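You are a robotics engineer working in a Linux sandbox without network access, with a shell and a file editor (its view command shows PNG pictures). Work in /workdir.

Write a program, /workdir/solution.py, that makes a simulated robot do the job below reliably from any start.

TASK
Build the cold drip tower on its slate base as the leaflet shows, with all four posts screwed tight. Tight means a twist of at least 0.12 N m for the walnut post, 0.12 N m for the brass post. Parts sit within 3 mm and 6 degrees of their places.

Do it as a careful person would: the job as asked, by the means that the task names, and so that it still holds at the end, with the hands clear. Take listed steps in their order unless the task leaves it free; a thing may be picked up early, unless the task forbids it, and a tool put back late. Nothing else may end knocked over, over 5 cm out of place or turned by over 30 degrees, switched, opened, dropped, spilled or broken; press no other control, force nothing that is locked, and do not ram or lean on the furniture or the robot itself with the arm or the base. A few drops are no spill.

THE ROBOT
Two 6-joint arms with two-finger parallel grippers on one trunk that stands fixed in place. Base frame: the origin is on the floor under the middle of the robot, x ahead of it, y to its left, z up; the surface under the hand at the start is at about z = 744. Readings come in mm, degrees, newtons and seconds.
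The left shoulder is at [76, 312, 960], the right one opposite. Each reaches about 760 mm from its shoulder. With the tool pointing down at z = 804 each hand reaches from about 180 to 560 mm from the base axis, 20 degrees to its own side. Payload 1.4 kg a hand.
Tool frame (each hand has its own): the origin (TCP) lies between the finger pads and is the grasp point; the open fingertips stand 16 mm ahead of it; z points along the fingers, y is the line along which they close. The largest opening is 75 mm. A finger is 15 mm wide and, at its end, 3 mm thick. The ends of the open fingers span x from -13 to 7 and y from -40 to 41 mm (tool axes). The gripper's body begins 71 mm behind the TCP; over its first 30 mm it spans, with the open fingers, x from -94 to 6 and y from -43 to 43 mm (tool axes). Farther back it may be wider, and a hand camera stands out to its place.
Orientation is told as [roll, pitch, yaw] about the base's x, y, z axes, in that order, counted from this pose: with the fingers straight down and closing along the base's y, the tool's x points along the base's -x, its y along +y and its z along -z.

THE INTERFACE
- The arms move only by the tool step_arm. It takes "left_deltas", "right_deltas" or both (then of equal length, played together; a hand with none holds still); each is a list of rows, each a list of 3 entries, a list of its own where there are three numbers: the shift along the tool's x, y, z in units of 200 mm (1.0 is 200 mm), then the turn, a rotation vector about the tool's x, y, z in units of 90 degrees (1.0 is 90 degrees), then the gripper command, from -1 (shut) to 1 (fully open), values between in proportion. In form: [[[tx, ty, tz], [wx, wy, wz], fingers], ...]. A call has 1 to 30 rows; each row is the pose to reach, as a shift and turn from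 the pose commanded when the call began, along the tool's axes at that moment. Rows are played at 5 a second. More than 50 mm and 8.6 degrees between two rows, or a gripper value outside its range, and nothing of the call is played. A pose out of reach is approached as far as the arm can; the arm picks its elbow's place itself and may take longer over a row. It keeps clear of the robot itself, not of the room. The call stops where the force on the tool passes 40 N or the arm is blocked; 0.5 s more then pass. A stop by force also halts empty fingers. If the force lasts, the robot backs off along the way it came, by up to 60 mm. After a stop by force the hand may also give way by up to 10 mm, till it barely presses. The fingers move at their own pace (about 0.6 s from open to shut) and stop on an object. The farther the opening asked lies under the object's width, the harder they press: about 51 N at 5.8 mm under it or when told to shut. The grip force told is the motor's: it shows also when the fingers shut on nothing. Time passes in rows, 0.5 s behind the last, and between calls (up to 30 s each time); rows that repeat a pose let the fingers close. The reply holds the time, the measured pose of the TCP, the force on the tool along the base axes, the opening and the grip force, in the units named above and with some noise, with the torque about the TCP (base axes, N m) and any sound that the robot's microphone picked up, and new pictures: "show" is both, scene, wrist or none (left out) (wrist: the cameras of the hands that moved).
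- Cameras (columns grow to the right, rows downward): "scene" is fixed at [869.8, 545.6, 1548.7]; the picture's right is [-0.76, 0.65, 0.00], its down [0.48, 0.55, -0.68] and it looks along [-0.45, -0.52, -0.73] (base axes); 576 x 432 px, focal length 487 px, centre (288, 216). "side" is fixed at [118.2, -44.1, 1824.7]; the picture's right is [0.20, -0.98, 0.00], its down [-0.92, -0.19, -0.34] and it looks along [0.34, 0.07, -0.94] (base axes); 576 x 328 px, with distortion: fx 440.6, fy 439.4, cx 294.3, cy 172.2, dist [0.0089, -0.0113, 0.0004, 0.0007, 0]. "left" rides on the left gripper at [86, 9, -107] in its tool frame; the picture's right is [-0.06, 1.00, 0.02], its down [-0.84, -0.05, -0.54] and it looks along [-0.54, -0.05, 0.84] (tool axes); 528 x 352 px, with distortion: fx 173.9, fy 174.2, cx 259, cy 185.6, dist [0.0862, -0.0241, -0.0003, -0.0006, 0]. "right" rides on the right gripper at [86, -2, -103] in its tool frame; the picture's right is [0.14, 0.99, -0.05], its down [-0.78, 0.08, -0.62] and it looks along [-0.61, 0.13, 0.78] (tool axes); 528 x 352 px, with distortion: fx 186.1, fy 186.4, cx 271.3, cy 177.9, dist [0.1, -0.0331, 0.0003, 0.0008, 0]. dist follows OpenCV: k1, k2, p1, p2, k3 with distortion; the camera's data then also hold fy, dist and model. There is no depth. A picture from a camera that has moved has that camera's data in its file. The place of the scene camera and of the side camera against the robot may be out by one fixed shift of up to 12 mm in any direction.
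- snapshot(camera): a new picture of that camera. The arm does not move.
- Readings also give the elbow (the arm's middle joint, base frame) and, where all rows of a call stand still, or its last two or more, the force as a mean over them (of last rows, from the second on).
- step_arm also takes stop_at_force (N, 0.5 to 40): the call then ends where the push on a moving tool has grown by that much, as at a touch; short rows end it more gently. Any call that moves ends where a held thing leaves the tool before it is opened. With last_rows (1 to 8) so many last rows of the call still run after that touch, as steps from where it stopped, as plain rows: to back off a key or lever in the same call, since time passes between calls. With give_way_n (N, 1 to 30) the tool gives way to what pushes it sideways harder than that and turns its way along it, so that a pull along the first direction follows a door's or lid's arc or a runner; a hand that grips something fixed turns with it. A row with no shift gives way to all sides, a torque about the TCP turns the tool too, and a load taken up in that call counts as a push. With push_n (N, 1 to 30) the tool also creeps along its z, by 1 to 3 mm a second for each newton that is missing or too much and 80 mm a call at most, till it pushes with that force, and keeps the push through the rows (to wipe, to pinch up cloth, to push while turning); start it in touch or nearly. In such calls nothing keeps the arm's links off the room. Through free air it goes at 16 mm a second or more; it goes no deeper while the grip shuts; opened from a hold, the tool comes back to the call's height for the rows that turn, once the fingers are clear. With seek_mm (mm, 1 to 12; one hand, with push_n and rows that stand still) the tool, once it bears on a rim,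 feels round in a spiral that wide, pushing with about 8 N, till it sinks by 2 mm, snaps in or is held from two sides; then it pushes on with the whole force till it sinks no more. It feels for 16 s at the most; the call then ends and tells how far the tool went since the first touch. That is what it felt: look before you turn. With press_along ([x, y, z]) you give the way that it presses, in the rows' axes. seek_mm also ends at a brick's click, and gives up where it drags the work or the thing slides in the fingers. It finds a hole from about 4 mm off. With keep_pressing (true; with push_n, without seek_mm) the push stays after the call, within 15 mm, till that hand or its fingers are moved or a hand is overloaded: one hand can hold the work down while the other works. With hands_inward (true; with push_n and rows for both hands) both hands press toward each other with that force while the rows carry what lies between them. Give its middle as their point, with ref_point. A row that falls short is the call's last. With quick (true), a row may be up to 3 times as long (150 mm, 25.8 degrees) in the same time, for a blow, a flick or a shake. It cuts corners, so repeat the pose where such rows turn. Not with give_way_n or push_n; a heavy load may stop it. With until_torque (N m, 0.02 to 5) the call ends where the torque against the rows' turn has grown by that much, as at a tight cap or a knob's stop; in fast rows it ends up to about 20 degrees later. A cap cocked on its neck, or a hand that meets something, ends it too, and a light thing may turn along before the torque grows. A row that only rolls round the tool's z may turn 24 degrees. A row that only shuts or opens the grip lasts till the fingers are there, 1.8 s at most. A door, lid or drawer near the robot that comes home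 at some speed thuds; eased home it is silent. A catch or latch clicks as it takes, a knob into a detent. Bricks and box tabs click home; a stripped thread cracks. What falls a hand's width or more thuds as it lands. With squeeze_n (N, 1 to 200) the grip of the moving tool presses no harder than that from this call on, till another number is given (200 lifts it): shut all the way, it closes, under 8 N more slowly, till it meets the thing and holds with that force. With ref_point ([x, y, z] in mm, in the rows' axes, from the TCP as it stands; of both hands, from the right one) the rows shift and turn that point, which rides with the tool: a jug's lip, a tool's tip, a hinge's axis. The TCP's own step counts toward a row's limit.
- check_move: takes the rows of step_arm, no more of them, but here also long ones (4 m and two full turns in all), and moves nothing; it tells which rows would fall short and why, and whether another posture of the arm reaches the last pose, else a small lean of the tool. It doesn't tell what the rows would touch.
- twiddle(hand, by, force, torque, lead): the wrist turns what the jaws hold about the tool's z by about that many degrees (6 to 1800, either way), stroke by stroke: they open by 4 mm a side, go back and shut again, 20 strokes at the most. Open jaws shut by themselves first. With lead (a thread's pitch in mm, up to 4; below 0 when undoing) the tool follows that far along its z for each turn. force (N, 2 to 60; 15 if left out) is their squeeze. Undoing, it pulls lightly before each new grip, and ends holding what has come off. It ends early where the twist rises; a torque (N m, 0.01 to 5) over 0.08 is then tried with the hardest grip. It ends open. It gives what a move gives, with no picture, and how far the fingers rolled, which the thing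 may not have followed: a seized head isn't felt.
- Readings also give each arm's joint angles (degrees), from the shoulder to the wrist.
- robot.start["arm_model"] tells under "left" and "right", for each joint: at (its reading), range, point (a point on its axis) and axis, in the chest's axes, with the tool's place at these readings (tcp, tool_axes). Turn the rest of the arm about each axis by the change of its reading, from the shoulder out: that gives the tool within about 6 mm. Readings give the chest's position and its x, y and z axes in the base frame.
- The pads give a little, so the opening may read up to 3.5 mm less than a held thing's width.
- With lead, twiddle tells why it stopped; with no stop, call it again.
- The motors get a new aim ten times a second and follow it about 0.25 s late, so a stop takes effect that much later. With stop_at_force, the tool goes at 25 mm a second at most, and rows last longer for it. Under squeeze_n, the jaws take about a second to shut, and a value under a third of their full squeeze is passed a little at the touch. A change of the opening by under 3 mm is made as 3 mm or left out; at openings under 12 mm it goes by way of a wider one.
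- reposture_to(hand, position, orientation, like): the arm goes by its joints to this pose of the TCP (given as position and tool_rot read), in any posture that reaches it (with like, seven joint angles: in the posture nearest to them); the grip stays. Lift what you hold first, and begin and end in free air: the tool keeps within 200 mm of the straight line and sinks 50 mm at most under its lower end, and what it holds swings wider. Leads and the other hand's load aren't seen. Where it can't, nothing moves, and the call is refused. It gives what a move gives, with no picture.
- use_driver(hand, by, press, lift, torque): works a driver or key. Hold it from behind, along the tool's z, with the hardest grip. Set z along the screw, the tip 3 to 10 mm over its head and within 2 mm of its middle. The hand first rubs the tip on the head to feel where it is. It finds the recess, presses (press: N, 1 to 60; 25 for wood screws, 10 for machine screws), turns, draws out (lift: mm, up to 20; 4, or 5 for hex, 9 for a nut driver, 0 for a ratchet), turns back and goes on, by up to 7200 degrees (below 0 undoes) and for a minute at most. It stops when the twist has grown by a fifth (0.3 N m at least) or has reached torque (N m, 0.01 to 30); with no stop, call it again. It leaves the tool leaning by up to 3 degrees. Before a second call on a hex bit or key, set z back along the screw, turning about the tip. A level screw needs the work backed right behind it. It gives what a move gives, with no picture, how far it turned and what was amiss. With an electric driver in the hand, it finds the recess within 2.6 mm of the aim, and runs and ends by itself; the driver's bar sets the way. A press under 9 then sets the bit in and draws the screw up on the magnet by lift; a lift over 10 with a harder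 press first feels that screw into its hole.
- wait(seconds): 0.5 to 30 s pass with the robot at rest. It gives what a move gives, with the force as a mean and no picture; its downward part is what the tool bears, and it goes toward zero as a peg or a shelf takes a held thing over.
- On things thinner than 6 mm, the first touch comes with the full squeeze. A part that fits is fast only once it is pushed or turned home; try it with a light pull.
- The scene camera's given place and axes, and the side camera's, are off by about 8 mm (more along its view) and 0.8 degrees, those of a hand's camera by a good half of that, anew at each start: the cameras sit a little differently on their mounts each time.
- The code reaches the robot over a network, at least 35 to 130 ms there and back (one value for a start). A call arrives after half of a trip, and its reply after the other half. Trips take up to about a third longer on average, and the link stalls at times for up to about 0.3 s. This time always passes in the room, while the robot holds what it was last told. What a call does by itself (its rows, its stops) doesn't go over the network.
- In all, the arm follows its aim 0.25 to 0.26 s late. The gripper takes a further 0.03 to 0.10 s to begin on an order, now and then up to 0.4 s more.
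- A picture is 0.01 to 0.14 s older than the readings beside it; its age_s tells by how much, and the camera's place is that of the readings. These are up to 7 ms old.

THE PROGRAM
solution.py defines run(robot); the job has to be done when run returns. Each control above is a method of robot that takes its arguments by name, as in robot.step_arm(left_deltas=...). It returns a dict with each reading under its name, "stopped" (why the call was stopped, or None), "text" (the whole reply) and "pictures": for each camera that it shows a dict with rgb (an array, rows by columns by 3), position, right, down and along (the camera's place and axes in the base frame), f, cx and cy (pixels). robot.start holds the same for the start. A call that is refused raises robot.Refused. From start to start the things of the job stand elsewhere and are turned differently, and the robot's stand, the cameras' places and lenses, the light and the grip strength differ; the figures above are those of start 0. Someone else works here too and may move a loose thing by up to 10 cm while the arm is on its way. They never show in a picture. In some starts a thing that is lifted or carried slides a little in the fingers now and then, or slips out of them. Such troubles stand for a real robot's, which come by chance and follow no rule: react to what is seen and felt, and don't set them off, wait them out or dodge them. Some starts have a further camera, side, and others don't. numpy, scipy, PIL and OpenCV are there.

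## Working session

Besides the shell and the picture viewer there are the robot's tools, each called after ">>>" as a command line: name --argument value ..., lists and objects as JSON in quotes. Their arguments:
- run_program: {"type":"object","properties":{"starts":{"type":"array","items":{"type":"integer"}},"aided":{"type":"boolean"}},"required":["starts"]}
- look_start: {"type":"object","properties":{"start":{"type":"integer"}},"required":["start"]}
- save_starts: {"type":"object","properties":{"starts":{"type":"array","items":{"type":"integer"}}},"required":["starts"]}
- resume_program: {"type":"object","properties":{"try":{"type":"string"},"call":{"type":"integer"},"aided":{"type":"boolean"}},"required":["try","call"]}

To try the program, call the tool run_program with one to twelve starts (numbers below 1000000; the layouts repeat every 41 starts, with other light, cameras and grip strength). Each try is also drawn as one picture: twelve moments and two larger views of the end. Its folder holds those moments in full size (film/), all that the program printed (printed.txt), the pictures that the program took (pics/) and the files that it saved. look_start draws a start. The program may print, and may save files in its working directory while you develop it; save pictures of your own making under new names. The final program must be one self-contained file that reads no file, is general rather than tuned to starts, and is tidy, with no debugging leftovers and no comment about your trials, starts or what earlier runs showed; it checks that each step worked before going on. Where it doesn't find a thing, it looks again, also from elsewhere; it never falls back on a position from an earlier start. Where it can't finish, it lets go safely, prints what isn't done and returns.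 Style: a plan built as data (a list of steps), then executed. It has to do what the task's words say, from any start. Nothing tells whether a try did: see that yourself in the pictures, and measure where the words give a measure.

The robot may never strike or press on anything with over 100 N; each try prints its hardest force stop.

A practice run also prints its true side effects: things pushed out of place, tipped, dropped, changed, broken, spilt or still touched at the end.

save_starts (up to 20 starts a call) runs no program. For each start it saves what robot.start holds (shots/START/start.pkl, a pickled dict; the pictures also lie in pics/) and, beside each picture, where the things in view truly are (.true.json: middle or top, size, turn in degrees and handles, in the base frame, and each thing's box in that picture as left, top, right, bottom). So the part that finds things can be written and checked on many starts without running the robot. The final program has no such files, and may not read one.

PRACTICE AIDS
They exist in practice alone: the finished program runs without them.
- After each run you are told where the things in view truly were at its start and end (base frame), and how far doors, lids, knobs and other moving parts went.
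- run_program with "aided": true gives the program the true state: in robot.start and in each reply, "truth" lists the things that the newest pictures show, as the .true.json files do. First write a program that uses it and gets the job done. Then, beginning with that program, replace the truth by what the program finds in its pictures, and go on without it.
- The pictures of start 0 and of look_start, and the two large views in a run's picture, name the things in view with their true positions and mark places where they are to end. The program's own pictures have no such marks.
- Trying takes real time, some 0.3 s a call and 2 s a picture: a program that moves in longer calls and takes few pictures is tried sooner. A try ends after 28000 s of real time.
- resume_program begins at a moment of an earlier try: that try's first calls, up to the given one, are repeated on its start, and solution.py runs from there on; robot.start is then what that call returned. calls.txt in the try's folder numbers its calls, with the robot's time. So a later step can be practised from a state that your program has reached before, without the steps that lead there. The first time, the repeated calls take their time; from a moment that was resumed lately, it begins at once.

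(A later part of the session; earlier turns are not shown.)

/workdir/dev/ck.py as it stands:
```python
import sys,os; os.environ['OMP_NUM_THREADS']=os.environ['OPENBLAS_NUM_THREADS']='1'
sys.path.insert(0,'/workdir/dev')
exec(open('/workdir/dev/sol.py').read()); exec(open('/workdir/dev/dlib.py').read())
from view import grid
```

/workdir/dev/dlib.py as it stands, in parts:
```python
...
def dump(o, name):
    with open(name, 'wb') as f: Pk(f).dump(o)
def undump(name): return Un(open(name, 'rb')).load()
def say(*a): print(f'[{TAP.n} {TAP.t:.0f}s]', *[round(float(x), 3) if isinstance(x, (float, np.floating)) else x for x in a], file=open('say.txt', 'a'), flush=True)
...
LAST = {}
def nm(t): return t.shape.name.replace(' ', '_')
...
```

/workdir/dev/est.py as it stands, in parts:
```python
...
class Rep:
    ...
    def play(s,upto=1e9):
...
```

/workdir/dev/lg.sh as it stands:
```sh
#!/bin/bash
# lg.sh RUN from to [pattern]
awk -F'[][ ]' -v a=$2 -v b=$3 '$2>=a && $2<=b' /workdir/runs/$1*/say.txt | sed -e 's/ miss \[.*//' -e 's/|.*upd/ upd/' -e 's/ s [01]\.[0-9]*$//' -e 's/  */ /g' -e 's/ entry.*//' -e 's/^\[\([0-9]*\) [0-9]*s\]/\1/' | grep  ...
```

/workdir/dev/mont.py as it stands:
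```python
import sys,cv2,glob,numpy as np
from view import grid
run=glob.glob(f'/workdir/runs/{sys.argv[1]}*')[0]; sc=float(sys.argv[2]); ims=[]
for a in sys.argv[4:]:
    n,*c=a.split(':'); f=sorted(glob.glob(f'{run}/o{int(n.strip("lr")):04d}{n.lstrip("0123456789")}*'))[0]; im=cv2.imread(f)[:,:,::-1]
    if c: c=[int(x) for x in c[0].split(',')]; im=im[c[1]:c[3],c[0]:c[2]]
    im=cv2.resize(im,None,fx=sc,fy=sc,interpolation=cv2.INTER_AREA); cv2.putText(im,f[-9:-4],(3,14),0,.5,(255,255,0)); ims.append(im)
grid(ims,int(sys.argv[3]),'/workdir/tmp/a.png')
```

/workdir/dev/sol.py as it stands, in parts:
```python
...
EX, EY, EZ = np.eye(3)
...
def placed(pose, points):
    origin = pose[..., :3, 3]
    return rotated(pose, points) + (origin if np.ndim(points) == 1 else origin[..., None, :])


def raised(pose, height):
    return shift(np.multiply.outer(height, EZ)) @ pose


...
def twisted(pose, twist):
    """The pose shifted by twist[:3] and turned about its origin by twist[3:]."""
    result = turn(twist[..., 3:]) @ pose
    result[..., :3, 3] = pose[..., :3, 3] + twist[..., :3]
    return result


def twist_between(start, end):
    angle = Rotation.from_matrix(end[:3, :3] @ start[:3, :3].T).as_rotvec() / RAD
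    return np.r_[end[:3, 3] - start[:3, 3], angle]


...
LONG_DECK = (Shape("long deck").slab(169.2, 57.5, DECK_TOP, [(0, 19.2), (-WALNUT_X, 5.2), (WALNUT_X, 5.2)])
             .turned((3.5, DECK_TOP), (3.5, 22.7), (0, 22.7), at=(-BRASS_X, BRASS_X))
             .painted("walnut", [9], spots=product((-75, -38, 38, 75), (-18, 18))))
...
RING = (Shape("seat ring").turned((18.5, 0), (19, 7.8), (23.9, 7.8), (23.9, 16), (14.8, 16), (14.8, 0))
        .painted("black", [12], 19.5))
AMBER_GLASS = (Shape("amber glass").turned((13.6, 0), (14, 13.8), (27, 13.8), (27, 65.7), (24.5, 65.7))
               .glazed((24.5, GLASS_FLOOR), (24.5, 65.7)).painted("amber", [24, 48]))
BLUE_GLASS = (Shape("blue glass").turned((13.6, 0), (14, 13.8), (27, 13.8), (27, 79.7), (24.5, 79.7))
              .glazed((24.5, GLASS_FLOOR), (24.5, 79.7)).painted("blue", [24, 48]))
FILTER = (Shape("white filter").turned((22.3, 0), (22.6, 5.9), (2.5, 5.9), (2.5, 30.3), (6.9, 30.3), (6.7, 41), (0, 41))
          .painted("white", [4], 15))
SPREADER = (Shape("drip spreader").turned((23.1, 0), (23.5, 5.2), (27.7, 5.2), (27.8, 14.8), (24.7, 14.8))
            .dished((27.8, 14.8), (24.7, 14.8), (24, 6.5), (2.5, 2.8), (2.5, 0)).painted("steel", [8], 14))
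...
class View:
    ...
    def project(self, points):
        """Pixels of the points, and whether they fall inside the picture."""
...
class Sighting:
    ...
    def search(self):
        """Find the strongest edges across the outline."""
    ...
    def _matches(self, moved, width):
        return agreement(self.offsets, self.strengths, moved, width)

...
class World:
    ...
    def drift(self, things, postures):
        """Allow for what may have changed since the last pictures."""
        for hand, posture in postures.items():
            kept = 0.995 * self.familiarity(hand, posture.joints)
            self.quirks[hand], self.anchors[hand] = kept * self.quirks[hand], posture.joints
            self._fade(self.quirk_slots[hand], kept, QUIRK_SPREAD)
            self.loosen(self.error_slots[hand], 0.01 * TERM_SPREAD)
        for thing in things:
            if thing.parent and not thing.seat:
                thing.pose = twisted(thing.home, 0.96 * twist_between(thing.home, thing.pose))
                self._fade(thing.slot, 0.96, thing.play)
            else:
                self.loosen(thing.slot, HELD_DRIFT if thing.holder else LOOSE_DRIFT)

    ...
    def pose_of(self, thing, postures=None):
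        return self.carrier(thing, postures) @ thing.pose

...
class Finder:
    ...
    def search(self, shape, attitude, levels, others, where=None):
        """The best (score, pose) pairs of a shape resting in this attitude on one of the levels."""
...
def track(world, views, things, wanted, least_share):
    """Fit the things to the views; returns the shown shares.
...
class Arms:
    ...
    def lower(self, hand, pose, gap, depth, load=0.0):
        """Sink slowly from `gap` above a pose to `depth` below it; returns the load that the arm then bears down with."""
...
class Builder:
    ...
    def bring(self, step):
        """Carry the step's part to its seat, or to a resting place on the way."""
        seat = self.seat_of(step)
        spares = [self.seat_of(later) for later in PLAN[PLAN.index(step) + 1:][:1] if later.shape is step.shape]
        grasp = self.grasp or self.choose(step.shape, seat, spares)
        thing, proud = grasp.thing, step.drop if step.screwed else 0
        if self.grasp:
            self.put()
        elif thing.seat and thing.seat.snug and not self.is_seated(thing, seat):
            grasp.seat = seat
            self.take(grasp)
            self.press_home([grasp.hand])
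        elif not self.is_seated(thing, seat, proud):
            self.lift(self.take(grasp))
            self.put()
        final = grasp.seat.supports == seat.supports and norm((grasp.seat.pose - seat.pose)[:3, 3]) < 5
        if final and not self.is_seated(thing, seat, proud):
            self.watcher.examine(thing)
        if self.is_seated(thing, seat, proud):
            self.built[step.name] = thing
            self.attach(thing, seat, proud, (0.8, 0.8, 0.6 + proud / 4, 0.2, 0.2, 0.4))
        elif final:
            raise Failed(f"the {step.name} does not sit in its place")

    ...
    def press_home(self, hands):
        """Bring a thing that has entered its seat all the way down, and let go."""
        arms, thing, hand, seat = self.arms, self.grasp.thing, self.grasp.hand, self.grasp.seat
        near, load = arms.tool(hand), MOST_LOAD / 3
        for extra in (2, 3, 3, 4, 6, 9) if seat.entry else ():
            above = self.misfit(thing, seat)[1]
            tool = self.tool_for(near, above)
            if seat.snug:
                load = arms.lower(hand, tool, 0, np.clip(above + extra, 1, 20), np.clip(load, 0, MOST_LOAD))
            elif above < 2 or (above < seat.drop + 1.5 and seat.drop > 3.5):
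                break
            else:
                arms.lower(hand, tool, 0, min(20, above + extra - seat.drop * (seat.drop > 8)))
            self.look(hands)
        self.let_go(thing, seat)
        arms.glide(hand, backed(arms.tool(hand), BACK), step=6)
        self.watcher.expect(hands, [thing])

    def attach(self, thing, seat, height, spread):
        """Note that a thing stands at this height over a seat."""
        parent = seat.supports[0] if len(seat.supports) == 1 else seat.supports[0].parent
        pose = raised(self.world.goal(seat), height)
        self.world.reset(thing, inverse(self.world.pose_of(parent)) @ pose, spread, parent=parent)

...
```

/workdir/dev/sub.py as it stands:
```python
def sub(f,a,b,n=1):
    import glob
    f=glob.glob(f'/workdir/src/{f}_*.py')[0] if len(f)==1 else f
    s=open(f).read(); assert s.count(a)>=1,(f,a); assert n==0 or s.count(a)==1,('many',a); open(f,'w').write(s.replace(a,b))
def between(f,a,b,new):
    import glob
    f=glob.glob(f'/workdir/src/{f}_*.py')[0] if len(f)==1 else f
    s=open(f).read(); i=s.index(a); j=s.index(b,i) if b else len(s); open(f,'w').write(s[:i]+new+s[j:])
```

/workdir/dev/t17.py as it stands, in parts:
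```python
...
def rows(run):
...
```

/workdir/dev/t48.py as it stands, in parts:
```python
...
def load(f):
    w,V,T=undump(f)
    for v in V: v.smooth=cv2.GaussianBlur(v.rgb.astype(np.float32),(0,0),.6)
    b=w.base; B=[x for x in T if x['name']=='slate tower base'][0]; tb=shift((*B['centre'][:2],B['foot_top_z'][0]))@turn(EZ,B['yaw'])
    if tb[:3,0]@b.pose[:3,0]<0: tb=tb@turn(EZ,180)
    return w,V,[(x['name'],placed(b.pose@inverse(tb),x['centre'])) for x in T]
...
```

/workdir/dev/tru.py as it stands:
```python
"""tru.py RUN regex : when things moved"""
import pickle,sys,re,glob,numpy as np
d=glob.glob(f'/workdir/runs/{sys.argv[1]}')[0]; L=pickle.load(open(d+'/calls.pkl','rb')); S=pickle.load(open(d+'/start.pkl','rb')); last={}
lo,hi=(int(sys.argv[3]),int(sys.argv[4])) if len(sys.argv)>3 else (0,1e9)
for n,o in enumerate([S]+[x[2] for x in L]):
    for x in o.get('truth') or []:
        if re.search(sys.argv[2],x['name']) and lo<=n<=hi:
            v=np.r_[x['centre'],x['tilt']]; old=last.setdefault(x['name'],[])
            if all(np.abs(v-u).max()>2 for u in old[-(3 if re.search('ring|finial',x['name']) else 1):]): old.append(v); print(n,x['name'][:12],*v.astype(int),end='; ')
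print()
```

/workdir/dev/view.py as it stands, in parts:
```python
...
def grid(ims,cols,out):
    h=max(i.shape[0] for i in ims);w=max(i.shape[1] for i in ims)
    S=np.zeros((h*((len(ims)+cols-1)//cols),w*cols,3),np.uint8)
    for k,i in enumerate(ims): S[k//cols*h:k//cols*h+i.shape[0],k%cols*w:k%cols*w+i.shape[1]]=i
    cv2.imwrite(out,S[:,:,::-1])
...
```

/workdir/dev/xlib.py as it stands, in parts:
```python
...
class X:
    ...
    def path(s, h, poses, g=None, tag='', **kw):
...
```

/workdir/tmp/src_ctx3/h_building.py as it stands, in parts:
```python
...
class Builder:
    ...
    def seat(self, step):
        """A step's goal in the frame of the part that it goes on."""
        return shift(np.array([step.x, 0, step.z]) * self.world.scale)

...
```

View /workdir/runs/023_start154/film.png

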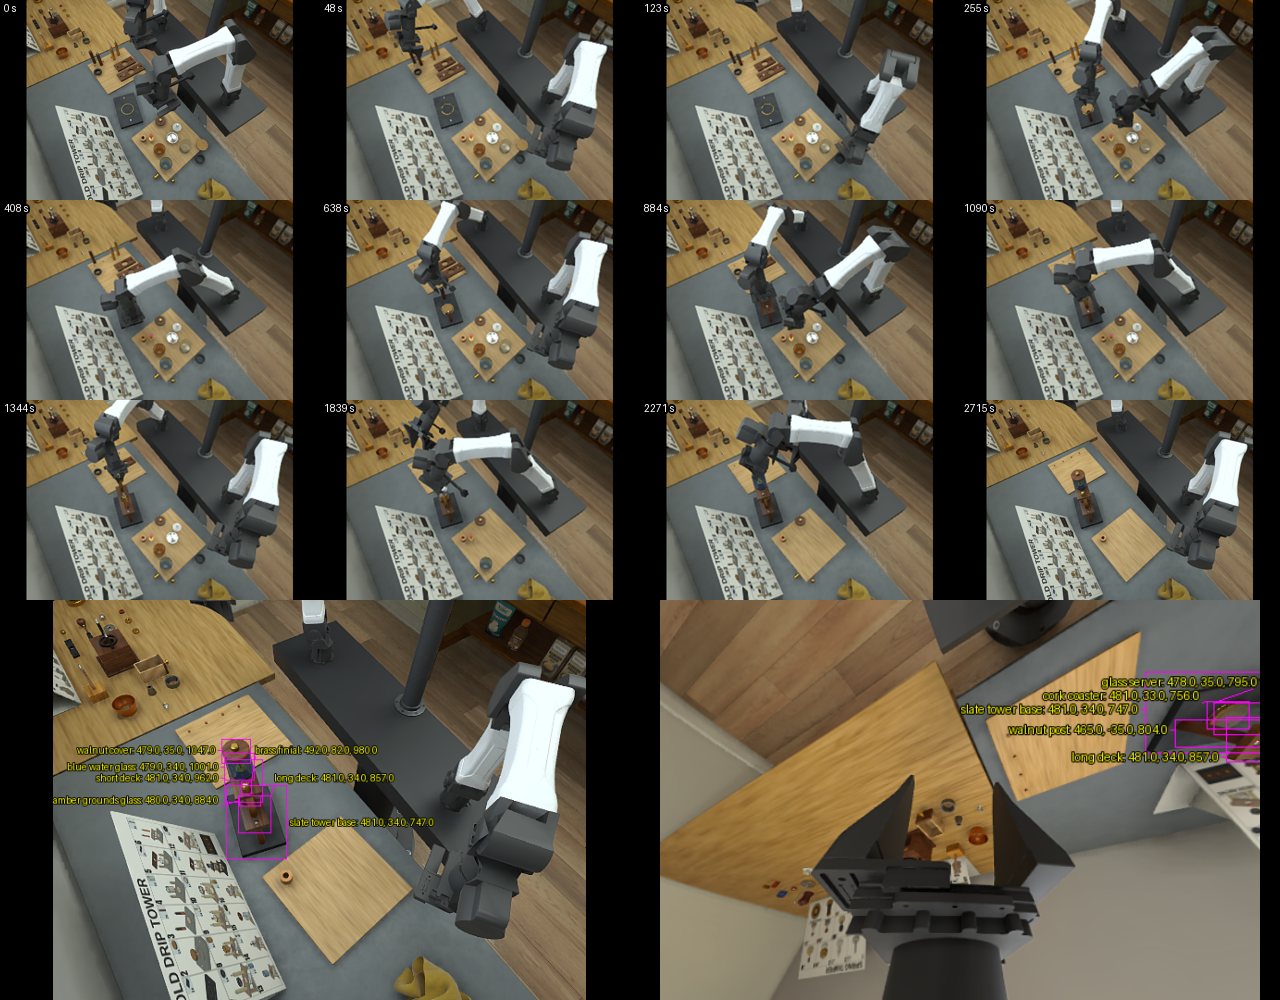

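```bash
cd /workdir; cat > dev/t54.py <<'EOF'
import pickle,sys,glob,re,numpy as np
name=sys.argv[1]
for d in sorted(sum([glob.glob(f'/workdir/runs/{a}') for a in sys.argv[2:]],[])):
    L=pickle.load(open(d+'/calls.pkl','rb')); rows=[l for l in open(d+'/say.txt') if 'MISFIT '+name.replace(' ','_') in l]
    out=[]
    def tru(n,nm):
        for k in range(n-1,max(n-8,0),-1):
            for x in L[k][2].get('truth') or []:
                if nm.split()[0] in x['name'] and nm.split()[-1] in x['name']: return np.array(x['centre'][:2]),x['tilt']
        return np.full(2,np.nan),0
    for l in rows[-3:]:
        n=int(l[1:].split()[0]); m=re.search(r'(held|free) (\[.*\]) askew (\S+)',l); t,tilt=tru(n,name)
        out.append(f"{n} {m[1][0]} {' '.join(m[2].split())} {m[3]} T{(t-tru(n,'slate base')[0]).tolist()} {tilt}".replace('.0,',',').replace('.0]',']'))
    print(d[-8:],' | '.join(out))
EOF
python3 dev/t54.py "glass server" '021*' '023*'; bash dev/lg.sh 023_start154 560 588 | cut -c1-120
```

```text
start100 578 h [-2. -0.7 6.6] 0.5 T[-2, 0] 0 | 586 h [ 0.7 -0.9 1.2] 1.2 T[0, -1] 1 | 592 f [0.3 0.2 1. ] 1.0 T[0, -1] 0
start113 
start115 1051 h [-1.3 -0.6 6. ] 0.1 T[-2, -1] 1 | 1055 h [-0.5 0.1 -0.2] 0.3 T[-1, -1] 0 | 1061 f [-0.1 0.1 -0.5] 0.6 T[-1, -1] 0
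start116 690 h [ 0.8 -0.2 -0.1] 0.2 T[1, 0] 1 | 696 f [ 0.6 -2.7 -0.8] 1.8 T[1, 0] 0 | 702 f [ 0.6 -0.6 0.3] 0.1 T[1, 0] 0
start117 775 h [-3.1 -0.6 6.2] 0.6 T[-3, -1] 1 | 783 h [ 0.8 -0.5 0.4] 0.1 T[0, -1] 0 | 789 f [ 0.7 -1. 0.6] 2.3 T[0, -1] 0
start125 709 h [0.2 1.1 0.4] 1.2 T[-1, 1] 1 | 715 f [-2.5 -0. -1.3] 1.4 T[-1, 1] 0 | 721 f [-1.2 -0.6 0.7] 0.3 T[-1, 1] 0
start164 716 h [-1. 1.7 6.5] 0.6 T[-1, 0] 1 | 720 h [-0.7 0.7 -0.8] 0.1 T[0, -1] 1 | 726 f [ 0.2 0.5 -1.2] 0.8 T[0, -1] 0
_start90 615 h [-2.7 -0.4 6.3] 0.4 T[-2, -1] 0 | 623 h [ 0.3 -0.1 0.6] 0.1 T[1, 0] 1 | 629 f [-0.6 1.1 0.7] 0.9 T[1, 0] 0
_start97 602 h [-2.2 2.1 5.7] 0.7 T[-2, 3] 1 | 610 h [-0.3 0.8 0.4] 0.1 T[0, 2] 0 | 616 f [-0.4 0.3 -0.3] 0.8 T[0, 2] 0
_start99 995 h [-4.3 -2.5 2.4] 0.4 T[-5, -2] 0 | 1003 h [ 0. -1. -0.1] 0.4 T[-2, -1] 1 | 1009 f [ 0.9 0.2 -2.9] 1.7 T[-1, -1] 0
start124 564 h [-3.4 -2.3 5.4] 0.9 T[-4, -2] 1 | 572 h [-0.1 -0.2 0.2] 0.8 T[-2, -1] 0 | 578 f [-0.4 0.5 -1.6] 0.8 T[-1, -1] 0
start127 665 h [-1. -0.6 4.5] 0.4 T[-1, 0] 1 | 669 h [ 1.3 -0. 0.9] 1.3 T[0, 0] 1 | 675 f [ 0.1 -0.7 -0.6] 2.9 T[1, 0] 0
start128 551 h [-2.2 -1.8 4.9] 0.8 T[-2, -3] 1 | 559 h [-0.3 1. 0.4] 0.9 T[-1, -1] 1 | 565 f [-1.1 -0.9 -1.1] 0.6 T[-1, -1] 0
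start129 577 h [-1.5 -2.3 5.6] 0.9 T[-1, -2] 1 | 585 h [ 1. -0.1 0.4] 0.6 T[1, 0] 1 | 591 f [ 1.3 0.5 -0.3] 0.8 T[1, 0] 0
start131 606 h [-3.9 -0.6 4.9] 1.1 T[-4, 0] 0 | 614 h [0.4 0.9 0.4] 0.8 T[0, 1] 1 | 620 f [0.9 1.1 0.3] 1.2 T[1, 1] 0
start134 703 h [ 0.1 -1.2 -0.6] 0.3 T[0, -1] 1 | 709 f [ 0.5 -3.6 0. ] 1.1 T[0, -2] 0 | 715 f [ 1. -1.7 -1. ] 0.4 T[0, -2] 0
start139 639 h [-0.7 -0.3 5. ] 0.7 T[-2, 1] 0 | 643 h [-0.1 -0. -0.5] 1.4 T[-2, 2] 1 | 649 f [ 1.3 -0.8 -1.6] 2.2 T[-2, 2] 0
start147 728 h [-3. -1.1 3.6] 1.5 T[-2, -1] 1 | 736 h [-0.6 -0.7 1.5] 1.0 T[0, -1] 1 | 742 f [ 0.5 1.2 -0.8] 0.4 T[1, -1] 0
start154 574 h [-1.4 1.1 5.1] 0.3 T[-2, 2] 2 | 582 h [-0.7 -0.4 -0.7] 0.5 T[-1, 0] 2 | 588 f [-1. -0.1 -2.1] 2.0 T[-3, 1] 0
start205 877 h [-1.9 0.6 6.9] 0.6 T[-2, 0] 1 | 885 h [-0.1 0.2 -0.6] 0.2 T[-1, -2] 0 | 891 f [ 0.6 0.1 -1.7] 0.1 T[-1, -2] 0
560 settle l [-1.9 1. -2.3 0.2 0.4 -0. ]
562 obs lr glass_server=0.68 cork_coaster=0.64 upd [-0.3 0. 0. -0.1 0. -0. ]
562 MISFIT glass_server held [-1.9 1.1 5.6] askew 0.4
564 settle l [-1.4 0.7 -3.8 0.3 0.3 0.1]
566 obs lr glass_server=0.66 cork_coaster=0.68 upd [-0.2 0. 0.2 -0. -0.1 -0. ]
568 lower l 1.5 0 [-0.6 1.3 0. 0.2 0.2 0. ] 53.5
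570 obs lr glass_server=0.76 cork_coaster=0.71 upd [ 0.4 0.1 -0.5 0.1 -1. -0. ]
570 MISFIT glass_server held [-0.8 1.5 -1.2] askew 0.8
572 settle l [-0.7 1.2 -3.1 0.3 0.2 0. ]
574 obs lr glass_server=0.73 cork_coaster=0.66 upd [-0.3 -0.3 0.1 0.3 -0.3 -0. ]
574 MISFIT glass_server held [-1.4 1.1 5.1] askew 0.3
576 settle l [-1.7 -0.2 -1.3 0.3 0.2 -0.1]
578 obs lr glass_server=0.72 cork_coaster=0.62 upd [ 0.1 0. -0. 0.1 -0. -0. ]
580 lower l 1.5 0 [-0.3 0.9 0.6 0.2 0.1 0. ] 53.1
582 obs lr glass_server=0.73 cork_coaster=0.64 upd [-0.3 0.1 0. -0.1 -0.6 -0. ]
582 MISFIT glass_server held [-0.7 -0.4 -0.7] askew 0.5
586 follow l 10 [-1. -1.4 -0.9 0. -0.1 -0.4] tz 0.08
588 obs lr glass_server=0.64 upd [-0.3 0.9 -2.1 -1.9 0.4 -0. ]
588 MISFIT glass_server free [-1. -0.1 -2.1] askew 2.0
588 DONE glass server 84 s
588 STEP long deck
588 plan long_deck [ 344. -182. 740.] lean 1 right tilt 24 grip 0 merit -11.4 
```

```bash
cd /workdir; python3 dev/t54.py "blue glass" '023*' ; python3 dev/t54.py "amber glass" '023*'; n=$(grep "DONE blue" runs/023_start205/say.txt | cut -c2-5); bash dev/lg.sh 023_start205 $((n-26)) $n | cut -c1-120
```

```text
start124 1537 h [-0.6 0.6 7. ] 0.2 T[-2, 1] 0 | 1541 h [-0.1 -0.5 0.8] 0.9 T[-1, 0] 0 | 1547 f [ 0. -0.6 0.6] 0.8 T[-1, 0] 0
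start127 
start128 1496 h [-0.3 0.4 7.4] 1.2 T[-1, 2] 1 | 1500 h [0.1 0.1 1. ] 0.3 T[-1, 1] 1 | 1506 f [ 0.4 -0.3 1.5] 1.3 T[-1, 1] 0
start129 1488 h [-0.5 0.4 5. ] 1.0 T[-1, 1] 1 | 1492 h [0.8 0.4 0.8] 0.1 T[-1, 2] 1 | 1498 f [ 1.4 -0.4 0.6] 0.3 T[-1, 1] 0
start131 1880 h [-0.4 -0.1 4.9] 0.4 T[-1, 0] 0 | 1884 h [-0.5 0.3 0.5] 0.3 T[-2, 0] 0 | 1890 f [-0.1 0.4 0.4] 0.1 T[-2, 0] 0
start134 1702 h [-0.1 0.3 8.9] 1.2 T[-2, 0] 0 | 1706 h [0.1 0.1 0.2] 0.4 T[-2, 1] 2 | 1712 f [ 0.8 -0.7 -1.2] 0.6 T[-2, 1] 0
start139 1915 h [-0.6 -0.8 4.4] 0.5 T[-2, -1] 1 | 1919 h [ 0.1 -0.7 -0. ] 0.3 T[-2, -1] 0 | 1925 f [-0. -0.5 0.1] 0.4 T[-2, -1] 0
start147 2517 h [ 0.1 -0.1 2.8] 0.2 T[-1, 0] 1 | 2521 h [0.3 0.5 0.7] 0.2 T[-1, 0] 1 | 2527 f [0.9 0.9 0. ] 0.7 T[-1, 0] 0
start154 1587 h [-1.4 0.9 5.6] 1.4 T[-2, 0] 1 | 1591 h [-0.6 -0.8 0.2] 0.4 T[-2, -1] 1 | 1597 f [ 0.4 -1.4 -0.2] 1.1 T[-2, -1] 0
start205 1912 h [-0.4 -0.4 4.8] 0.7 T[-2, 0] 1 | 1916 h [-0.3 -0.3 1. ] 0.5 T[-3, -1] 1 | 1922 f [-0.5 -0.2 0.2] 0.4 T[-2, -1] 0
start124 1232 h [-0.4 0.5 5.9] 0.3 T[-1, -2] 3 | 1236 h [-0.5 -0.3 0.8] 0.2 T[-1, -2] 2 | 1242 f [-0.1 -0.8 1. ] 1.1 T[0, -1] 0
start127 1374 h [1.7 0.1 5.9] 1.7 T[-1, -1] 2 | 1378 h [ 1. 0.6 -2.1] 0.3 T[-1, 0] 2 | 1384 f [-0.4 -0.7 0.2] 1.6 T[-2, 0] 0
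start128 1198 h [ 0.1 -0.2 4. ] 0.5 T[-1, 0] 1 | 1202 h [-0.3 0.3 0.2] 0.3 T[-1, 1] 0 | 1208 f [-0.1 0.2 0.1] 0.3 T[-1, 1] 0
start129 1182 h [-0.1 -0.1 5.1] 0.9 T[-1, -1] 1 | 1186 h [-0.2 0.6 0.3] 0.5 T[-1, -1] 1 | 1192 f [-0.1 0.3 -0.2] 0.6 T[-1, -1] 0
start131 1326 h [-0.1 0.2 6.1] 0.4 T[-1, 0] 1 | 1330 h [ 0.2 -0. 0.2] 0.2 T[-1, 0] 0 | 1336 f [-0.3 -0.6 0.2] 0.6 T[-1, 0] 0
start134 1391 h [-0.2 -0.2 7.4] 0.3 T[-1, 2] 2 | 1395 h [-0.3 -0.7 0.3] 0.3 T[-2, 1] 3 | 1401 f [ 0. 0.3 -0.1] 0.5 T[-1, 0] 0
start139 1314 h [1.1 0.7 6.5] 0.4 T[-2, 1] 0 | 1318 h [ 0.9 0.6 -0.8] 0.7 T[-2, 1] 1 | 1324 f [-0.4 -0.1 0.1] 3.2 T[-2, 0] 0
start147 1497 h [0.8 0.1 2.9] 0.8 T[-2, 0] 2 | 1501 h [1.3 0.6 0.7] 0.7 T[-2, 0] 1 | 1507 f [-0.1 -0.1 -0.3] 1.9 T[0, 0] 0
start154 1215 h [-1.1 -1. 2.6] 0.6 T[-2, 0] 1 | 1219 h [-0.2 -0.1 -0.3] 0.4 T[0, 0] 0 | 1225 f [-0.9 0.3 -0.4] 0.9 T[0, 0] 0
start205 1588 h [-0.4 -0.7 3.9] 0.7 T[-3, -2] 4 | 1592 h [ 0.8 -1.5 0.5] 0.6 T[-2, -3] 5 | 1598 f [ 0.3 -1.3 -0.2] 0.4 T[-1, -2] 0
1896 obs rl blue_glass=0.66 seat_ring=0.75 upd [ 0.6 0.1 -0.7 -0.3 -0.3 0.3]
1898 settle r [-2. -2.2 -7. -0.8 1.4 -0.1]
1900 obs rl blue_glass=0.64 seat_ring=0.75 upd [ 0.1 -0. -0.3 0. -0. -0. ]
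1902 settle r [-2.2 -2.1 -2.2 -0.4 0.6 -0.2]
1904 obs rl blue_glass=0.63 seat_ring=0.71 upd [-0. -0.2 -0. 0.1 -0. -0.1]
1904 MISFIT blue_glass held [-3. -2.6 20.8] askew 0.8
1906 settle r [-0.7 -0.1 -5.2 -0.7 0.8 0.1]
1908 obs rl blue_glass=0.63 seat_ring=0.68 upd [ 0.1 -0. 0.1 0.1 -0.1 -0.1]
1910 feel r 6 1.0 [-0. -0.5 -3.6 -0.5 0.8 -0.1] 56.4
1912 obs rl blue_glass=0.63 seat_ring=0.67 upd [ 0. -0.2 0.1 0.1 -0.3 -0.1]
1912 MISFIT blue_glass held [-0.4 -0.4 4.8] askew 0.7
1914 lower r 6.8 0 [-1.6 -0.1 3. 0.1 -0.3 0. ] 56.4
1916 obs rl blue_glass=0.74 seat_ring=0.51 upd [-0.4 -0.2 0.2 0.2 -0.2 -0.1]
1916 MISFIT blue_glass held [-0.3 -0.3 1. ] askew 0.5
1920 follow r 10 [-1. -0.5 0.5 -0.1 0.2 0.2] tz -0.09
1922 obs rl blue_glass=0.72 upd [-0.5 -0.2 -0.2 -0.1 0.4 -0. ]
1922 MISFIT blue_glass free [-0.5 -0.2 0.2] askew 0.4
1922 DONE blue glass 84 s
1922 STEP drip nozzle
1922 plan drip_nozzle [ 569. -419. 757.] lean 0 right tilt 42 grip 0 merit -11.1 
```

```bash
cd /workdir; bash dev/lg.sh 023_start127 1540 1630 'MISFIT|obs|feel' | cut -c1-100 | head -40; python3 dev/tru.py 023_start127 'spreader|amber' 1380 1640; grep -h scale runs/023_start1{27,47}/say.txt
```

```text
1550 obs r drip_spreader=0.75 upd [ 1. -0.2 -0.6 1.5 2.1 -1.2]
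1553 obs l amber_glass=0.49 upd [-0. 0.1 -0.1 0.1 0. -0. ]
1557 obs rl drip_spreader=0.74 amber_glass=0.50 upd [ 3. -0.5 -4.1 2.3 0.6 -2.4]
1561 obs rl drip_spreader=0.63 amber_glass=0.50 upd [ 0.1 0.1 -0.1 0. -0.2 -0. ]
1567 obs rl drip_spreader=0.63 amber_glass=0.64 upd [-0.5 0.4 0.9 -0.9 0.3 0.7]
1569 obs rl drip_spreader=0.64 amber_glass=0.65 upd [ 0.1 0.2 0. -0.1 -0. 0.1]
1569 MISFIT drip_spreader held [ 0.1 1.1 12.9] askew 1.4
1571 feel r 6 1.0 [ 1.5 1.2 5.9 0.3 -0.8 -0. ] 50.2
1573 obs rl drip_spreader=0.62 amber_glass=0.68 upd [-0.2 0.1 -0.3 -0.2 -0.1 0.2]
1573 MISFIT drip_spreader held [1.1 1. 4.8] askew 0.9
1577 obs rl drip_spreader=0.65 amber_glass=0.65 upd [ 0.1 0.2 0.2 -0. -0.2 0. ]
1577 MISFIT drip_spreader held [-0.8 -0.4 12.6] askew 0.1
1579 feel r 6 1.8 [ 1.8 0.5 5.3 0.4 -0.8 0. ] 50.2
1581 obs rl drip_spreader=0.63 amber_glass=0.68 upd [ 0. 0. -0.3 -0.1 0.2 0.1]
1581 MISFIT drip_spreader held [1.3 1. 4.7] askew 0.6
1587 obs rl drip_spreader=0.75 amber_glass=0.66 upd [ 1.1 0.7 -1.1 -0.3 -0.2 0.2]
1589 obs rl drip_spreader=0.75 amber_glass=0.66 upd [ 0.2 0.4 -0.2 -0.1 -0. 0.1]
1589 MISFIT drip_spreader held [-2.5 -0.2 9.7] askew 0.4
1593 obs rl drip_spreader=0.65 amber_glass=0.67 upd [-0. -0.1 0. 0.1 0.2 -0.1]
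1595 feel r 6 1.4 [ 1. 0.5 5.8 0.6 -0.6 0.2] 50.2
1597 obs rl drip_spreader=0.62 amber_glass=0.68 upd [ 0.2 -0.1 -0.6 -0.1 1.6 0.3]
1597 MISFIT drip_spreader held [0.4 0.9 4.7] askew 0.9
1601 obs rl drip_spreader=0.64 amber_glass=0.67 upd [-0.1 -0.3 0.1 -0. 0.1 0.1]
1601 MISFIT drip_spreader held [ 0.9 -0.9 13.1] askew 0.1
1603 feel r 6 2.4 [ 0.5 0.8 5.4 0.5 -0.8 0.2] 50.2
1605 obs rl drip_spreader=0.61 amber_glass=0.70 upd [ 0. -0.2 -0.3 -0.1 1.5 0.4]
1605 MISFIT drip_spreader held [0.6 0.6 4.7] askew 0.7
1611 obs rl drip_spreader=0.68 amber_glass=0.66 upd [-0.9 -0.6 1.1 -0.1 -0.1 0.2]
1613 obs rl drip_spreader=0.69 amber_glass=0.67 upd [-0. -0.2 0.1 -0. 0.1 0.1]
1613 MISFIT drip_spreader held [ 0.4 -0.4 12.5] askew 0.3
1615 feel r 6 1.8 [ 1.6 1.4 5.6 0.6 -0.8 0.1] 50.2
1617 obs rl drip_spreader=0.62 amber_glass=0.67 upd [ 0.1 0.1 -0.1 -0. 1.1 0. ]
1617 MISFIT drip_spreader held [1.5 1.5 4.7] askew 0.2
1621 obs rl drip_spreader=0.67 amber_glass=0.67 upd [ 0.1 0.2 0.2 -0. 0.3 -0. ]
1621 MISFIT drip_spreader held [ 0.7 -0.7 13.8] askew 0.3
1623 feel r 6 3.0 [ 2.5 1.4 5.7 0.5 -0.8 -0. ] 50.2
1625 obs rl drip_spreader=0.63 amber_glass=0.66 upd [ 0.1 0. -0.6 -0. 2.4 0.3]
1625 MISFIT drip_spreader held [1.8 1.3 4.8] askew 1.6
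1380 amber ground 402 -30 876 0; 1380 drip spreade 308 -270 748 0; 1549 drip spreade 307 -271 792 0; 1555 drip spreade 400 -35 928 1; 1559 drip spreade 402 -32 922 3; 1563 drip spreade 403 -31 917 3; 1571 drip spreade 404 -30 909 1; 1575 drip spreade 403 -32 917 1; 1579 amber ground 405 -31 876 0; 1579 drip spreade 405 -31 909 1; 1583 drip spreade 403 -32 913 1; 1591 drip spreade 405 -32 918 1; 1595 drip spreade 406 -31 908 1; 1599 drip spreade 406 -33 917 0; 1603 drip spreade 406 -31 908 0; 1607 drip spreade 405 -32 916 0; 1615 drip spreade 406 -29 908 0; 1619 drip spreade 405 -32 917 0; 1623 drip spreade 407 -29 909 1; 1629 drip spreade 407 -30 953 1; 1634 drip spreade 404 -31 927 1; 1638 drip spreade 407 -31 922 1; 
[82 75s] scale 0.921 22
[82 72s] scale 0.928 22
```

```bash
cd /workdir; cat > dev/crop.py <<'EOF'
"""crop.py RUN cols size n... : replay-free crops of overlays around the busiest marked spot; n:x,y gives the centre"""
import sys,cv2,glob,numpy as np
from view import grid
run=glob.glob(f'/workdir/runs/{sys.argv[1]}*')[0]; ims=[]; S=int(sys.argv[3])
for a in sys.argv[4:]:
    n,*c=a.split(':'); f=sorted(glob.glob(f'{run}/o{int(n.strip("lr")):04d}{n.lstrip("0123456789")}*'))[0]; im=cv2.imread(f)[:,:,::-1]
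    c=[float(x) for x in c[0].split(',')]; im=cv2.getRectSubPix(np.ascontiguousarray(im),(S,S),c); cv2.putText(im,f[-9:-4],(3,14),0,.5,(255,255,0)); ims.append(im)
grid(ims,int(sys.argv[2]),'/workdir/tmp/a.png')
EOF
cat > dev/cache.py <<'EOF'
"""cache.py RUN n... : states before these tracks"""
from est import *
R=Rep(sys.argv[1]); N=[int(a) for a in sys.argv[2:]]; now=[0]
ns=iter([n for name,n,a in R.ev if name=='track'])
import est
old=est.track
def tr(*a):
    n=next(ns)
    if n in N: dump(a,f'/workdir/tmp/k{sys.argv[1].split("start")[1]}_{n}.pkl')
    return old(*a)
est.track=tr
for _ in R.play(max(N)+.5): pass
EOF
cd dev; (python3 cache.py 023_start127 1550 1557 1561 1567 1573 1587 > /tmp/c1.txt 2>&1 &) ; cd ..; bash dev/lg.sh 023_start147 1640 1710 'MISFIT|obs|feel|lower|EXAM|plan' | cut -c1-100 | head -40;  python3 dev/tru.py 023_start147 'spreader|amber' 1640 1710; python3 dev/mont.py 023_start127 0.4 2 1550r 1557r 1557l 1573l
```

```text
1645 obs r drip_spreader=0.78 upd [ 0.6 -0.3 -0.3 0.8 0. -0.4]
1648 obs l amber_glass=0.66 upd [ 0.1 0.1 0. -0.1 -0.1 -0. ]
1652 obs rl drip_spreader=0.64 amber_glass=0.64 upd [-0.4 -0. 0.4 -0.3 0.1 0.1]
1656 obs rl drip_spreader=0.55 amber_glass=0.60 upd [-0.2 0.1 0.4 0.2 -0.1 -0.1]
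1662 obs rl drip_spreader=0.68 amber_glass=0.64 upd [ 0.1 -0.2 -0.2 0.2 0.1 -0.1]
1664 obs rl drip_spreader=0.67 amber_glass=0.63 upd [ 0.3 0. -0.3 0.1 0.2 -0. ]
1664 MISFIT drip_spreader held [-0.6 -0.5 8.7] askew 0.9
1666 feel r 6 1.0 [ 0.3 0.1 3.5 0.2 -0.8 0.1] 51.0
1668 obs rl drip_spreader=0.64 amber_glass=0.63 upd [ 0.1 0. -0.4 -0.1 1.4 0.1]
1668 MISFIT drip_spreader held [ 0.7 -0. 3.1] askew 0.6
1670 lower r 5.1 0 [ 0.8 1.5 4.6 0.1 -0.7 -0.2] 51.0
1672 obs rl drip_spreader=0.62 amber_glass=0.61 upd [ 0.2 0. -0.3 -0.1 1.1 0. ]
1672 MISFIT drip_spreader held [1. 0.7 2.9] askew 0.4
1674 lower r 5.9 0 [ 1.4 0.9 6. 0.2 -0.8 0.1] 51.0
1676 obs rl drip_spreader=0.60 amber_glass=0.63 upd [ 0.5 0.2 -0.4 0. 1.1 -0. ]
1676 MISFIT drip_spreader held [1.2 0.8 3.3] askew 0.4
1678 lower r 6.3 0 [ 1.9 -1.8 6.5 0.4 -0.6 -0.1] 51.0
1680 obs rl drip_spreader=0.56 amber_glass=0.66 upd [ 0.4 0.3 0.1 0.1 0. -0.1]
1680 MISFIT drip_spreader held [0.8 0.8 3.4] askew 0.7
1682 lower r 7.4 0 [ 0.3 2.4 7.2 0.5 -1.2 0.1] 50.7
1684 obs rl drip_spreader=0.54 amber_glass=0.67 upd [ 0. 0.1 0.2 0.1 -0.1 -0.1]
1684 MISFIT drip_spreader held [1.4 1.4 3.3] askew 1.5
1686 lower r 9.3 0 [ 1.1 1.7 9. 0.3 -1. -0.1] 50.7
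1688 obs rl drip_spreader=0.64 amber_glass=0.67 upd [ 1.2 -0.4 -2.1 0.1 2.3 -0.4]
1688 MISFIT drip_spreader held [-0. 0.1 4.5] askew 1.4
1690 lower r 13.5 0 [ 1.4 -0.2 13.3 0.3 -1.3 -0.2] 50.7
1692 obs rl drip_spreader=0.51 amber_glass=0.69 upd [-0.2 0.3 0.7 0. 0.4 -0.1]
1692 MISFIT drip_spreader held [1.2 1.1 4.1] askew 1.0
1698 obs rl drip_spreader=0.63 upd [ 0.8 0.1 2.4 -0.7 1.2 0. ]
1698 MISFIT drip_spreader free [0.8 0.2 4.5] askew 1.4
1698 EXAMINE drip_spreader
1704 obs lr drip_spreader=0.64 amber_glass=0.70 upd [ 0.2 1.1 0.2 1.3 -1.6 -0. ]
1704 MISFIT drip_spreader free [0.9 1.3 4.7] askew 0.7
1704 plan drip_spreader [496. -73. 923.] lean 1 right tilt 30 grip 0 merit -11.6 
1709 obs r drip_spreader=0.73 upd [-0.9 -0.3 0.1 -0.4 -0.5 -0. ]
1709 plan drip_spreader [496. -73. 923.] lean 0 right tilt 24 grip 0 merit -13.5 
1709 MISFIT drip_spreader free [0.1 0.9 4.8] askew 0.2
1640 amber ground 498 -74 895 0; 1640 drip spreade 437 -321 765 0; 1644 drip spreade 435 -321 808 1; 1650 drip spreade 495 -73 945 0; 1654 drip spreade 495 -74 939 0; 1658 drip spreade 497 -74 934 0; 1666 drip spreade 498 -74 928 0; 
```

View /workdir/tmp/a.png

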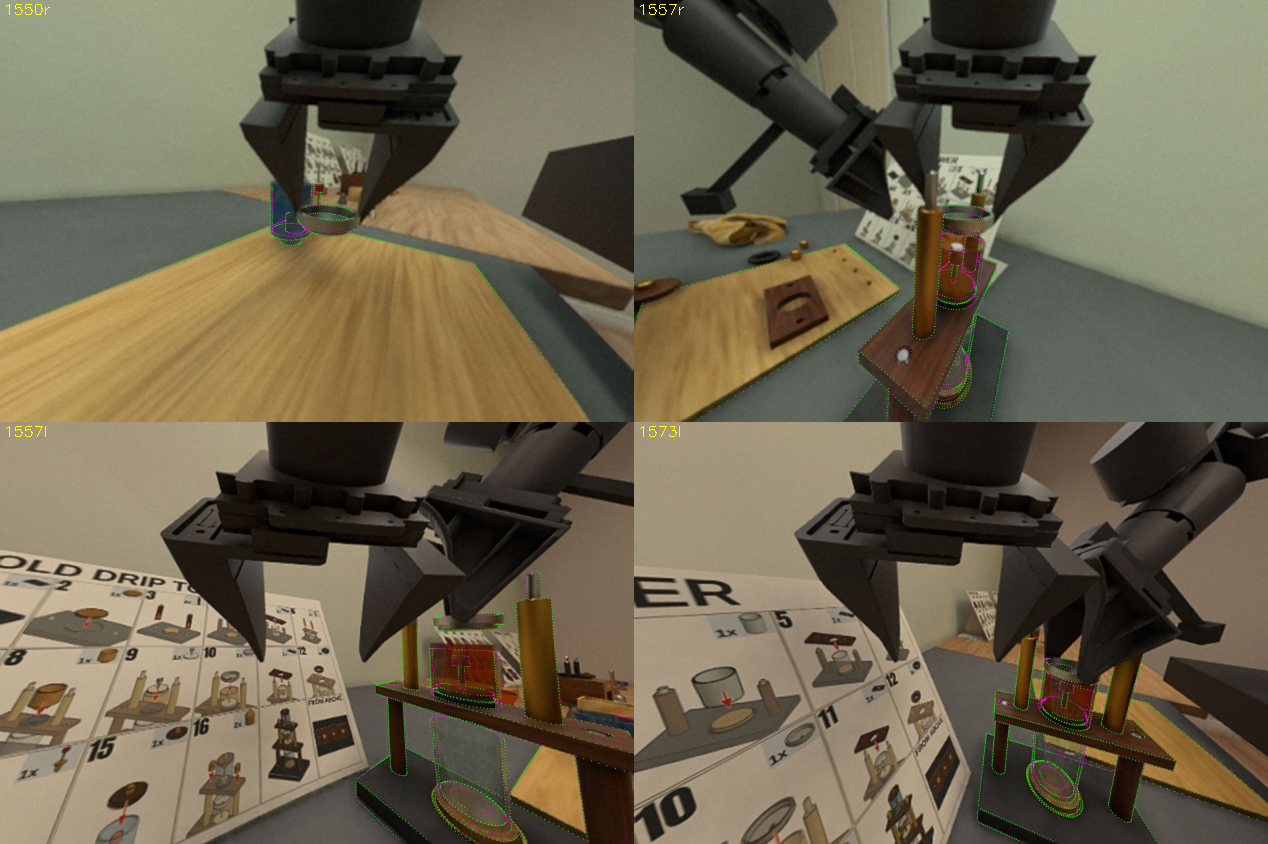

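```bash
cd /workdir/dev; python3 cache.py 023_start147 1648 1668 1698 1704 1709; cat > t55.py <<'EOF'
"""t55.py shape half zoom key... : state and zoomed overlay"""
from ck import *
ims=[]; H=int(sys.argv[2]); Z=int(sys.argv[3])
exec(os.environ.get('X',''))
for k in sys.argv[4:]:
    a=undump(f'/workdir/tmp/k{k}.pkl'); w,V=a[:2]; r=track(*a)
    print(k,round(w.scale,3),' '.join(f'{nm(t)[:9]}{twist_between(t.home,t.pose)[:3].round(1)}{r.get(t,0):.2f}' for t in w.things if t.parent and t.shape in (LONG_DECK,RING,AMBER_GLASS,SPREADER,FILTER,BLUE_GLASS)))
    t=([t for t in a[3]+a[2] if t.shape.name==sys.argv[1]])[0]
    for v in V:
        c=v.project(placed(w.pose_of(t,v.postures),EZ*t.shape.height/2))[0].round()
        im=cv2.resize(cv2.getRectSubPix(v.rgb,(2*H+1,2*H+1),tuple(map(float,c))),None,fx=Z,fy=Z,interpolation=cv2.INTER_CUBIC)
        for u in set(a[3]+[t]):
            for s in LAST['S'].get(u,[]):
                if s.view is v:
                    for p,q in zip(s.pixels+s.normals*s.moved[:,None],s._matches(s.moved,.8).max(1)):
                        cv2.circle(im,tuple(np.rint((p-c+H+.5)*Z-.5).astype(int).tolist()),1,((0,255,0) if u is t else (0,255,255)) if q>.3 else (255,0,255),-1)
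        im=im[::-1,::-1].copy(); cv2.putText(im,f'{k}{v.hand[0]}',(3,14),0,.5,(255,0,0)); ims.append(im)
grid(ims,3,'/workdir/tmp/a.png')
EOF
python3 t55.py "drip spreader" 36 6 127_1557 127_1573 147_1704
```

```text
127_1557 0.923 long_deck[0.1 0.2 0.3]0.84 amber_gla[-0.7 -0.6 -2. ]0.49 white_fil[-0.5  0.5 -1.3]0.50 seat_ring[ 0.4 -0.6 -1.7]0.72
127_1573 0.923 long_deck[-0.2  0.3  0.2]0.85 amber_gla[-0.   0.3 -2.6]0.69 white_fil[-0.6  0.3 -0.9]0.45 seat_ring[ 0.6 -0.4 -1.8]0.57
147_1704 0.936 long_deck[-0.3  1.2  0.8]0.78 drip_spre[1.  1.2 1.7]0.64 seat_ring[ 0.6  0.4 -1.2]0.55 amber_gla[ 1.   0.8 -3. ]0.61 white_fil[0.1 0.  3.6]0.50
```

View /workdir/tmp/a.png

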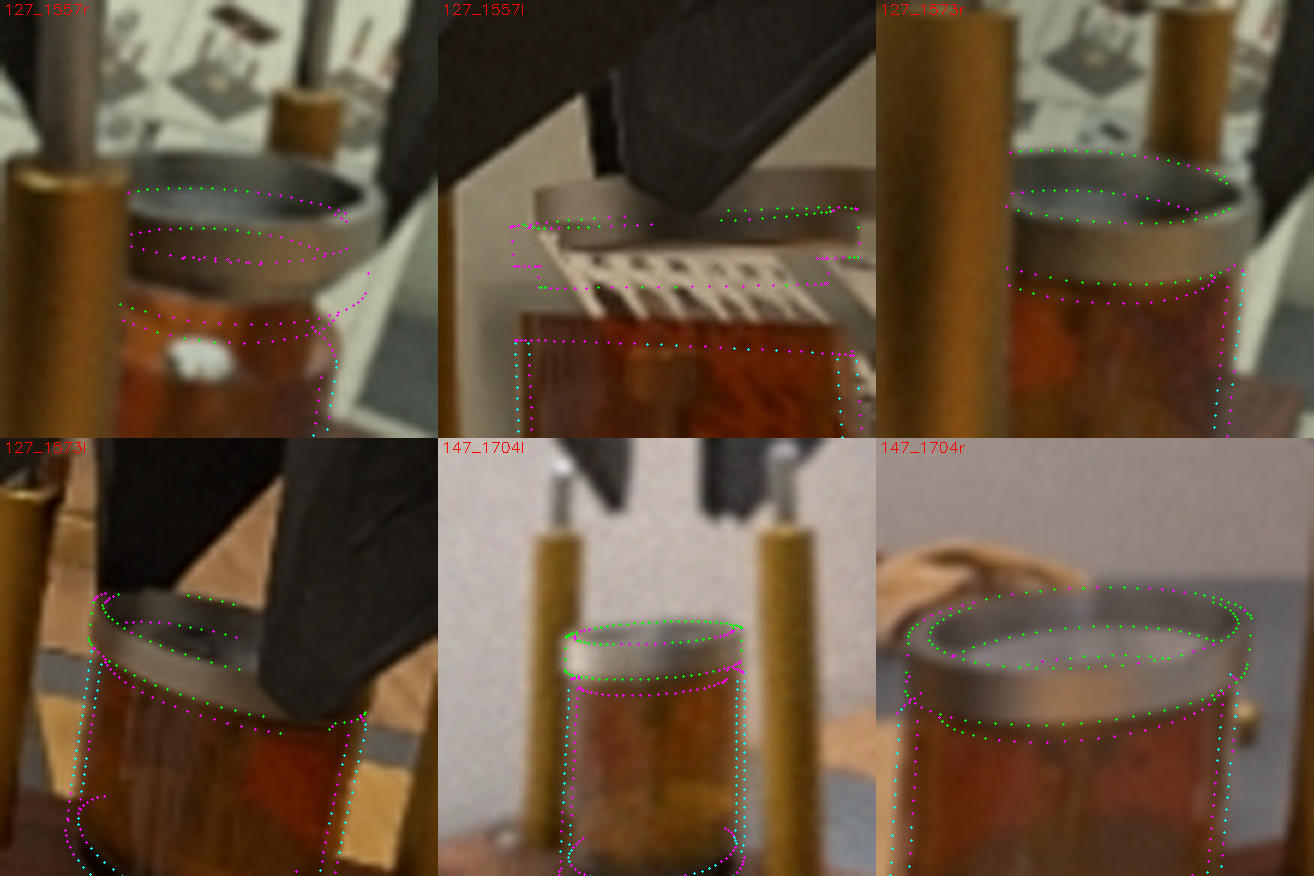

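```bash
cd /workdir && cat > /tmp/e4.py <<'EOF'
import sys; sys.path.insert(0,'/workdir/dev')
from sub import *
sub('c','''                thing.pose = twisted(thing.home, 0.96 * twist_between(thing.home, thing.pose))
''','''                offset = np.clip(twist_between(thing.home, thing.pose), -thing.play * (2, 2, 0, 2, 2, 2), 2 * thing.play)
                thing.pose = twisted(thing.home, 0.96 * offset)
''')
sub('i','''            self.attach(thing, seat, proud, (0.8, 0.8, 0.6 + proud / 4, 0.2, 0.2, 0.4))
''','''            self.attach(thing, seat, 0, (0.7, 0.7, 0.4 + proud / 2, 0.2, 0.2, 0.4))
            thing.pose = raised(thing.pose, proud)
''')
sub('i','arms.lower(hand, tool, 0, min(20, above + extra - seat.drop * (seat.drop > 8)))','arms.lower(hand, tool, 0, min(20, above - seat.drop * (seat.drop > 8)), extra)')
EOF
python3 /tmp/e4.py; cd dev; cat > cachef.py <<'EOF'
"""cachef.py RUN : states before each search for parts"""
from est import *
import est
for run in sys.argv[1:]:
    R=Rep(run); key=run.split('start')[1]; raw=R.ev[0][2][0]
    L=pickle.load(open(R.dir+'/calls.pkl','rb'))
    def truth(n):
        T={}
        for o in [R.start]+[x[2] for x in L[:n]]:
            for x in o.get('truth') or []: T.setdefault(x['name'],[]).append(tuple(x['centre']))
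        return {k:np.array(list(set(v))) for k,v in T.items()}
    todo=[(n,a) for name,n,a in R.ev if name=='find_parts' and a[2] is None]
    next(R.play(),None); dump((R.w,raw,None,truth(90),run),f'/workdir/tmp/g{key}_0.pkl')
    if not todo: continue
    R=Rep(run); g=R.play(); ns=[n for name,n,a in R.ev if name=='track']
    for k,(n,*_) in enumerate(g):
        while todo and (k+1==len(ns) or ns[k+1]>todo[0][0]):
            m,a=todo.pop(0); dump((R.w,a[0],a[1],truth(m),run),f'/workdir/tmp/g{key}_{m}.pkl')
        if not todo: break
EOF
(python3 cachef.py 023_start205 023_start154 023_start131 023_start124 023_start127 > /tmp/c1.txt 2>&1 &); python3 cachef.py 023_start134 023_start128 023_start139 023_start147 023_start129; sleep 20; cat /tmp/c1.txt; ls /workdir/tmp/g*.pkl
```

```text
/workdir/tmp/g134_0.pkl
/workdir/tmp/g134_643.pkl
/workdir/tmp/g205_0.pkl
/workdir/tmp/g205_836.pkl
/workdir/tmp/glass_016_start52.pkl
/workdir/tmp/glass_016_start81.pklTraceback (most recent call last):
  File "/workdir/dev/cachef.py", line 16, in <module>
    for k,(n,*_) in enumerate(g):
                    ~~~~~~~~~^^^
  File "/workdir/dev/est.py", line 44, in play
    elif name=='tell_ends': tell_ends(w,[s.view(r) for r in a[0]],s.T[a[1]])
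                            ~~~~~~~~~^^^^^^^^^^^^^^^^^^^^^^^^^^^^^^^^^^^^^^^
  File "<string>", line 44, in new
  File "<string>", line 69, in <lambda>
  File "<string>", line 26, in say
AttributeError: 'NoneType' object has no attribute 'n'
```

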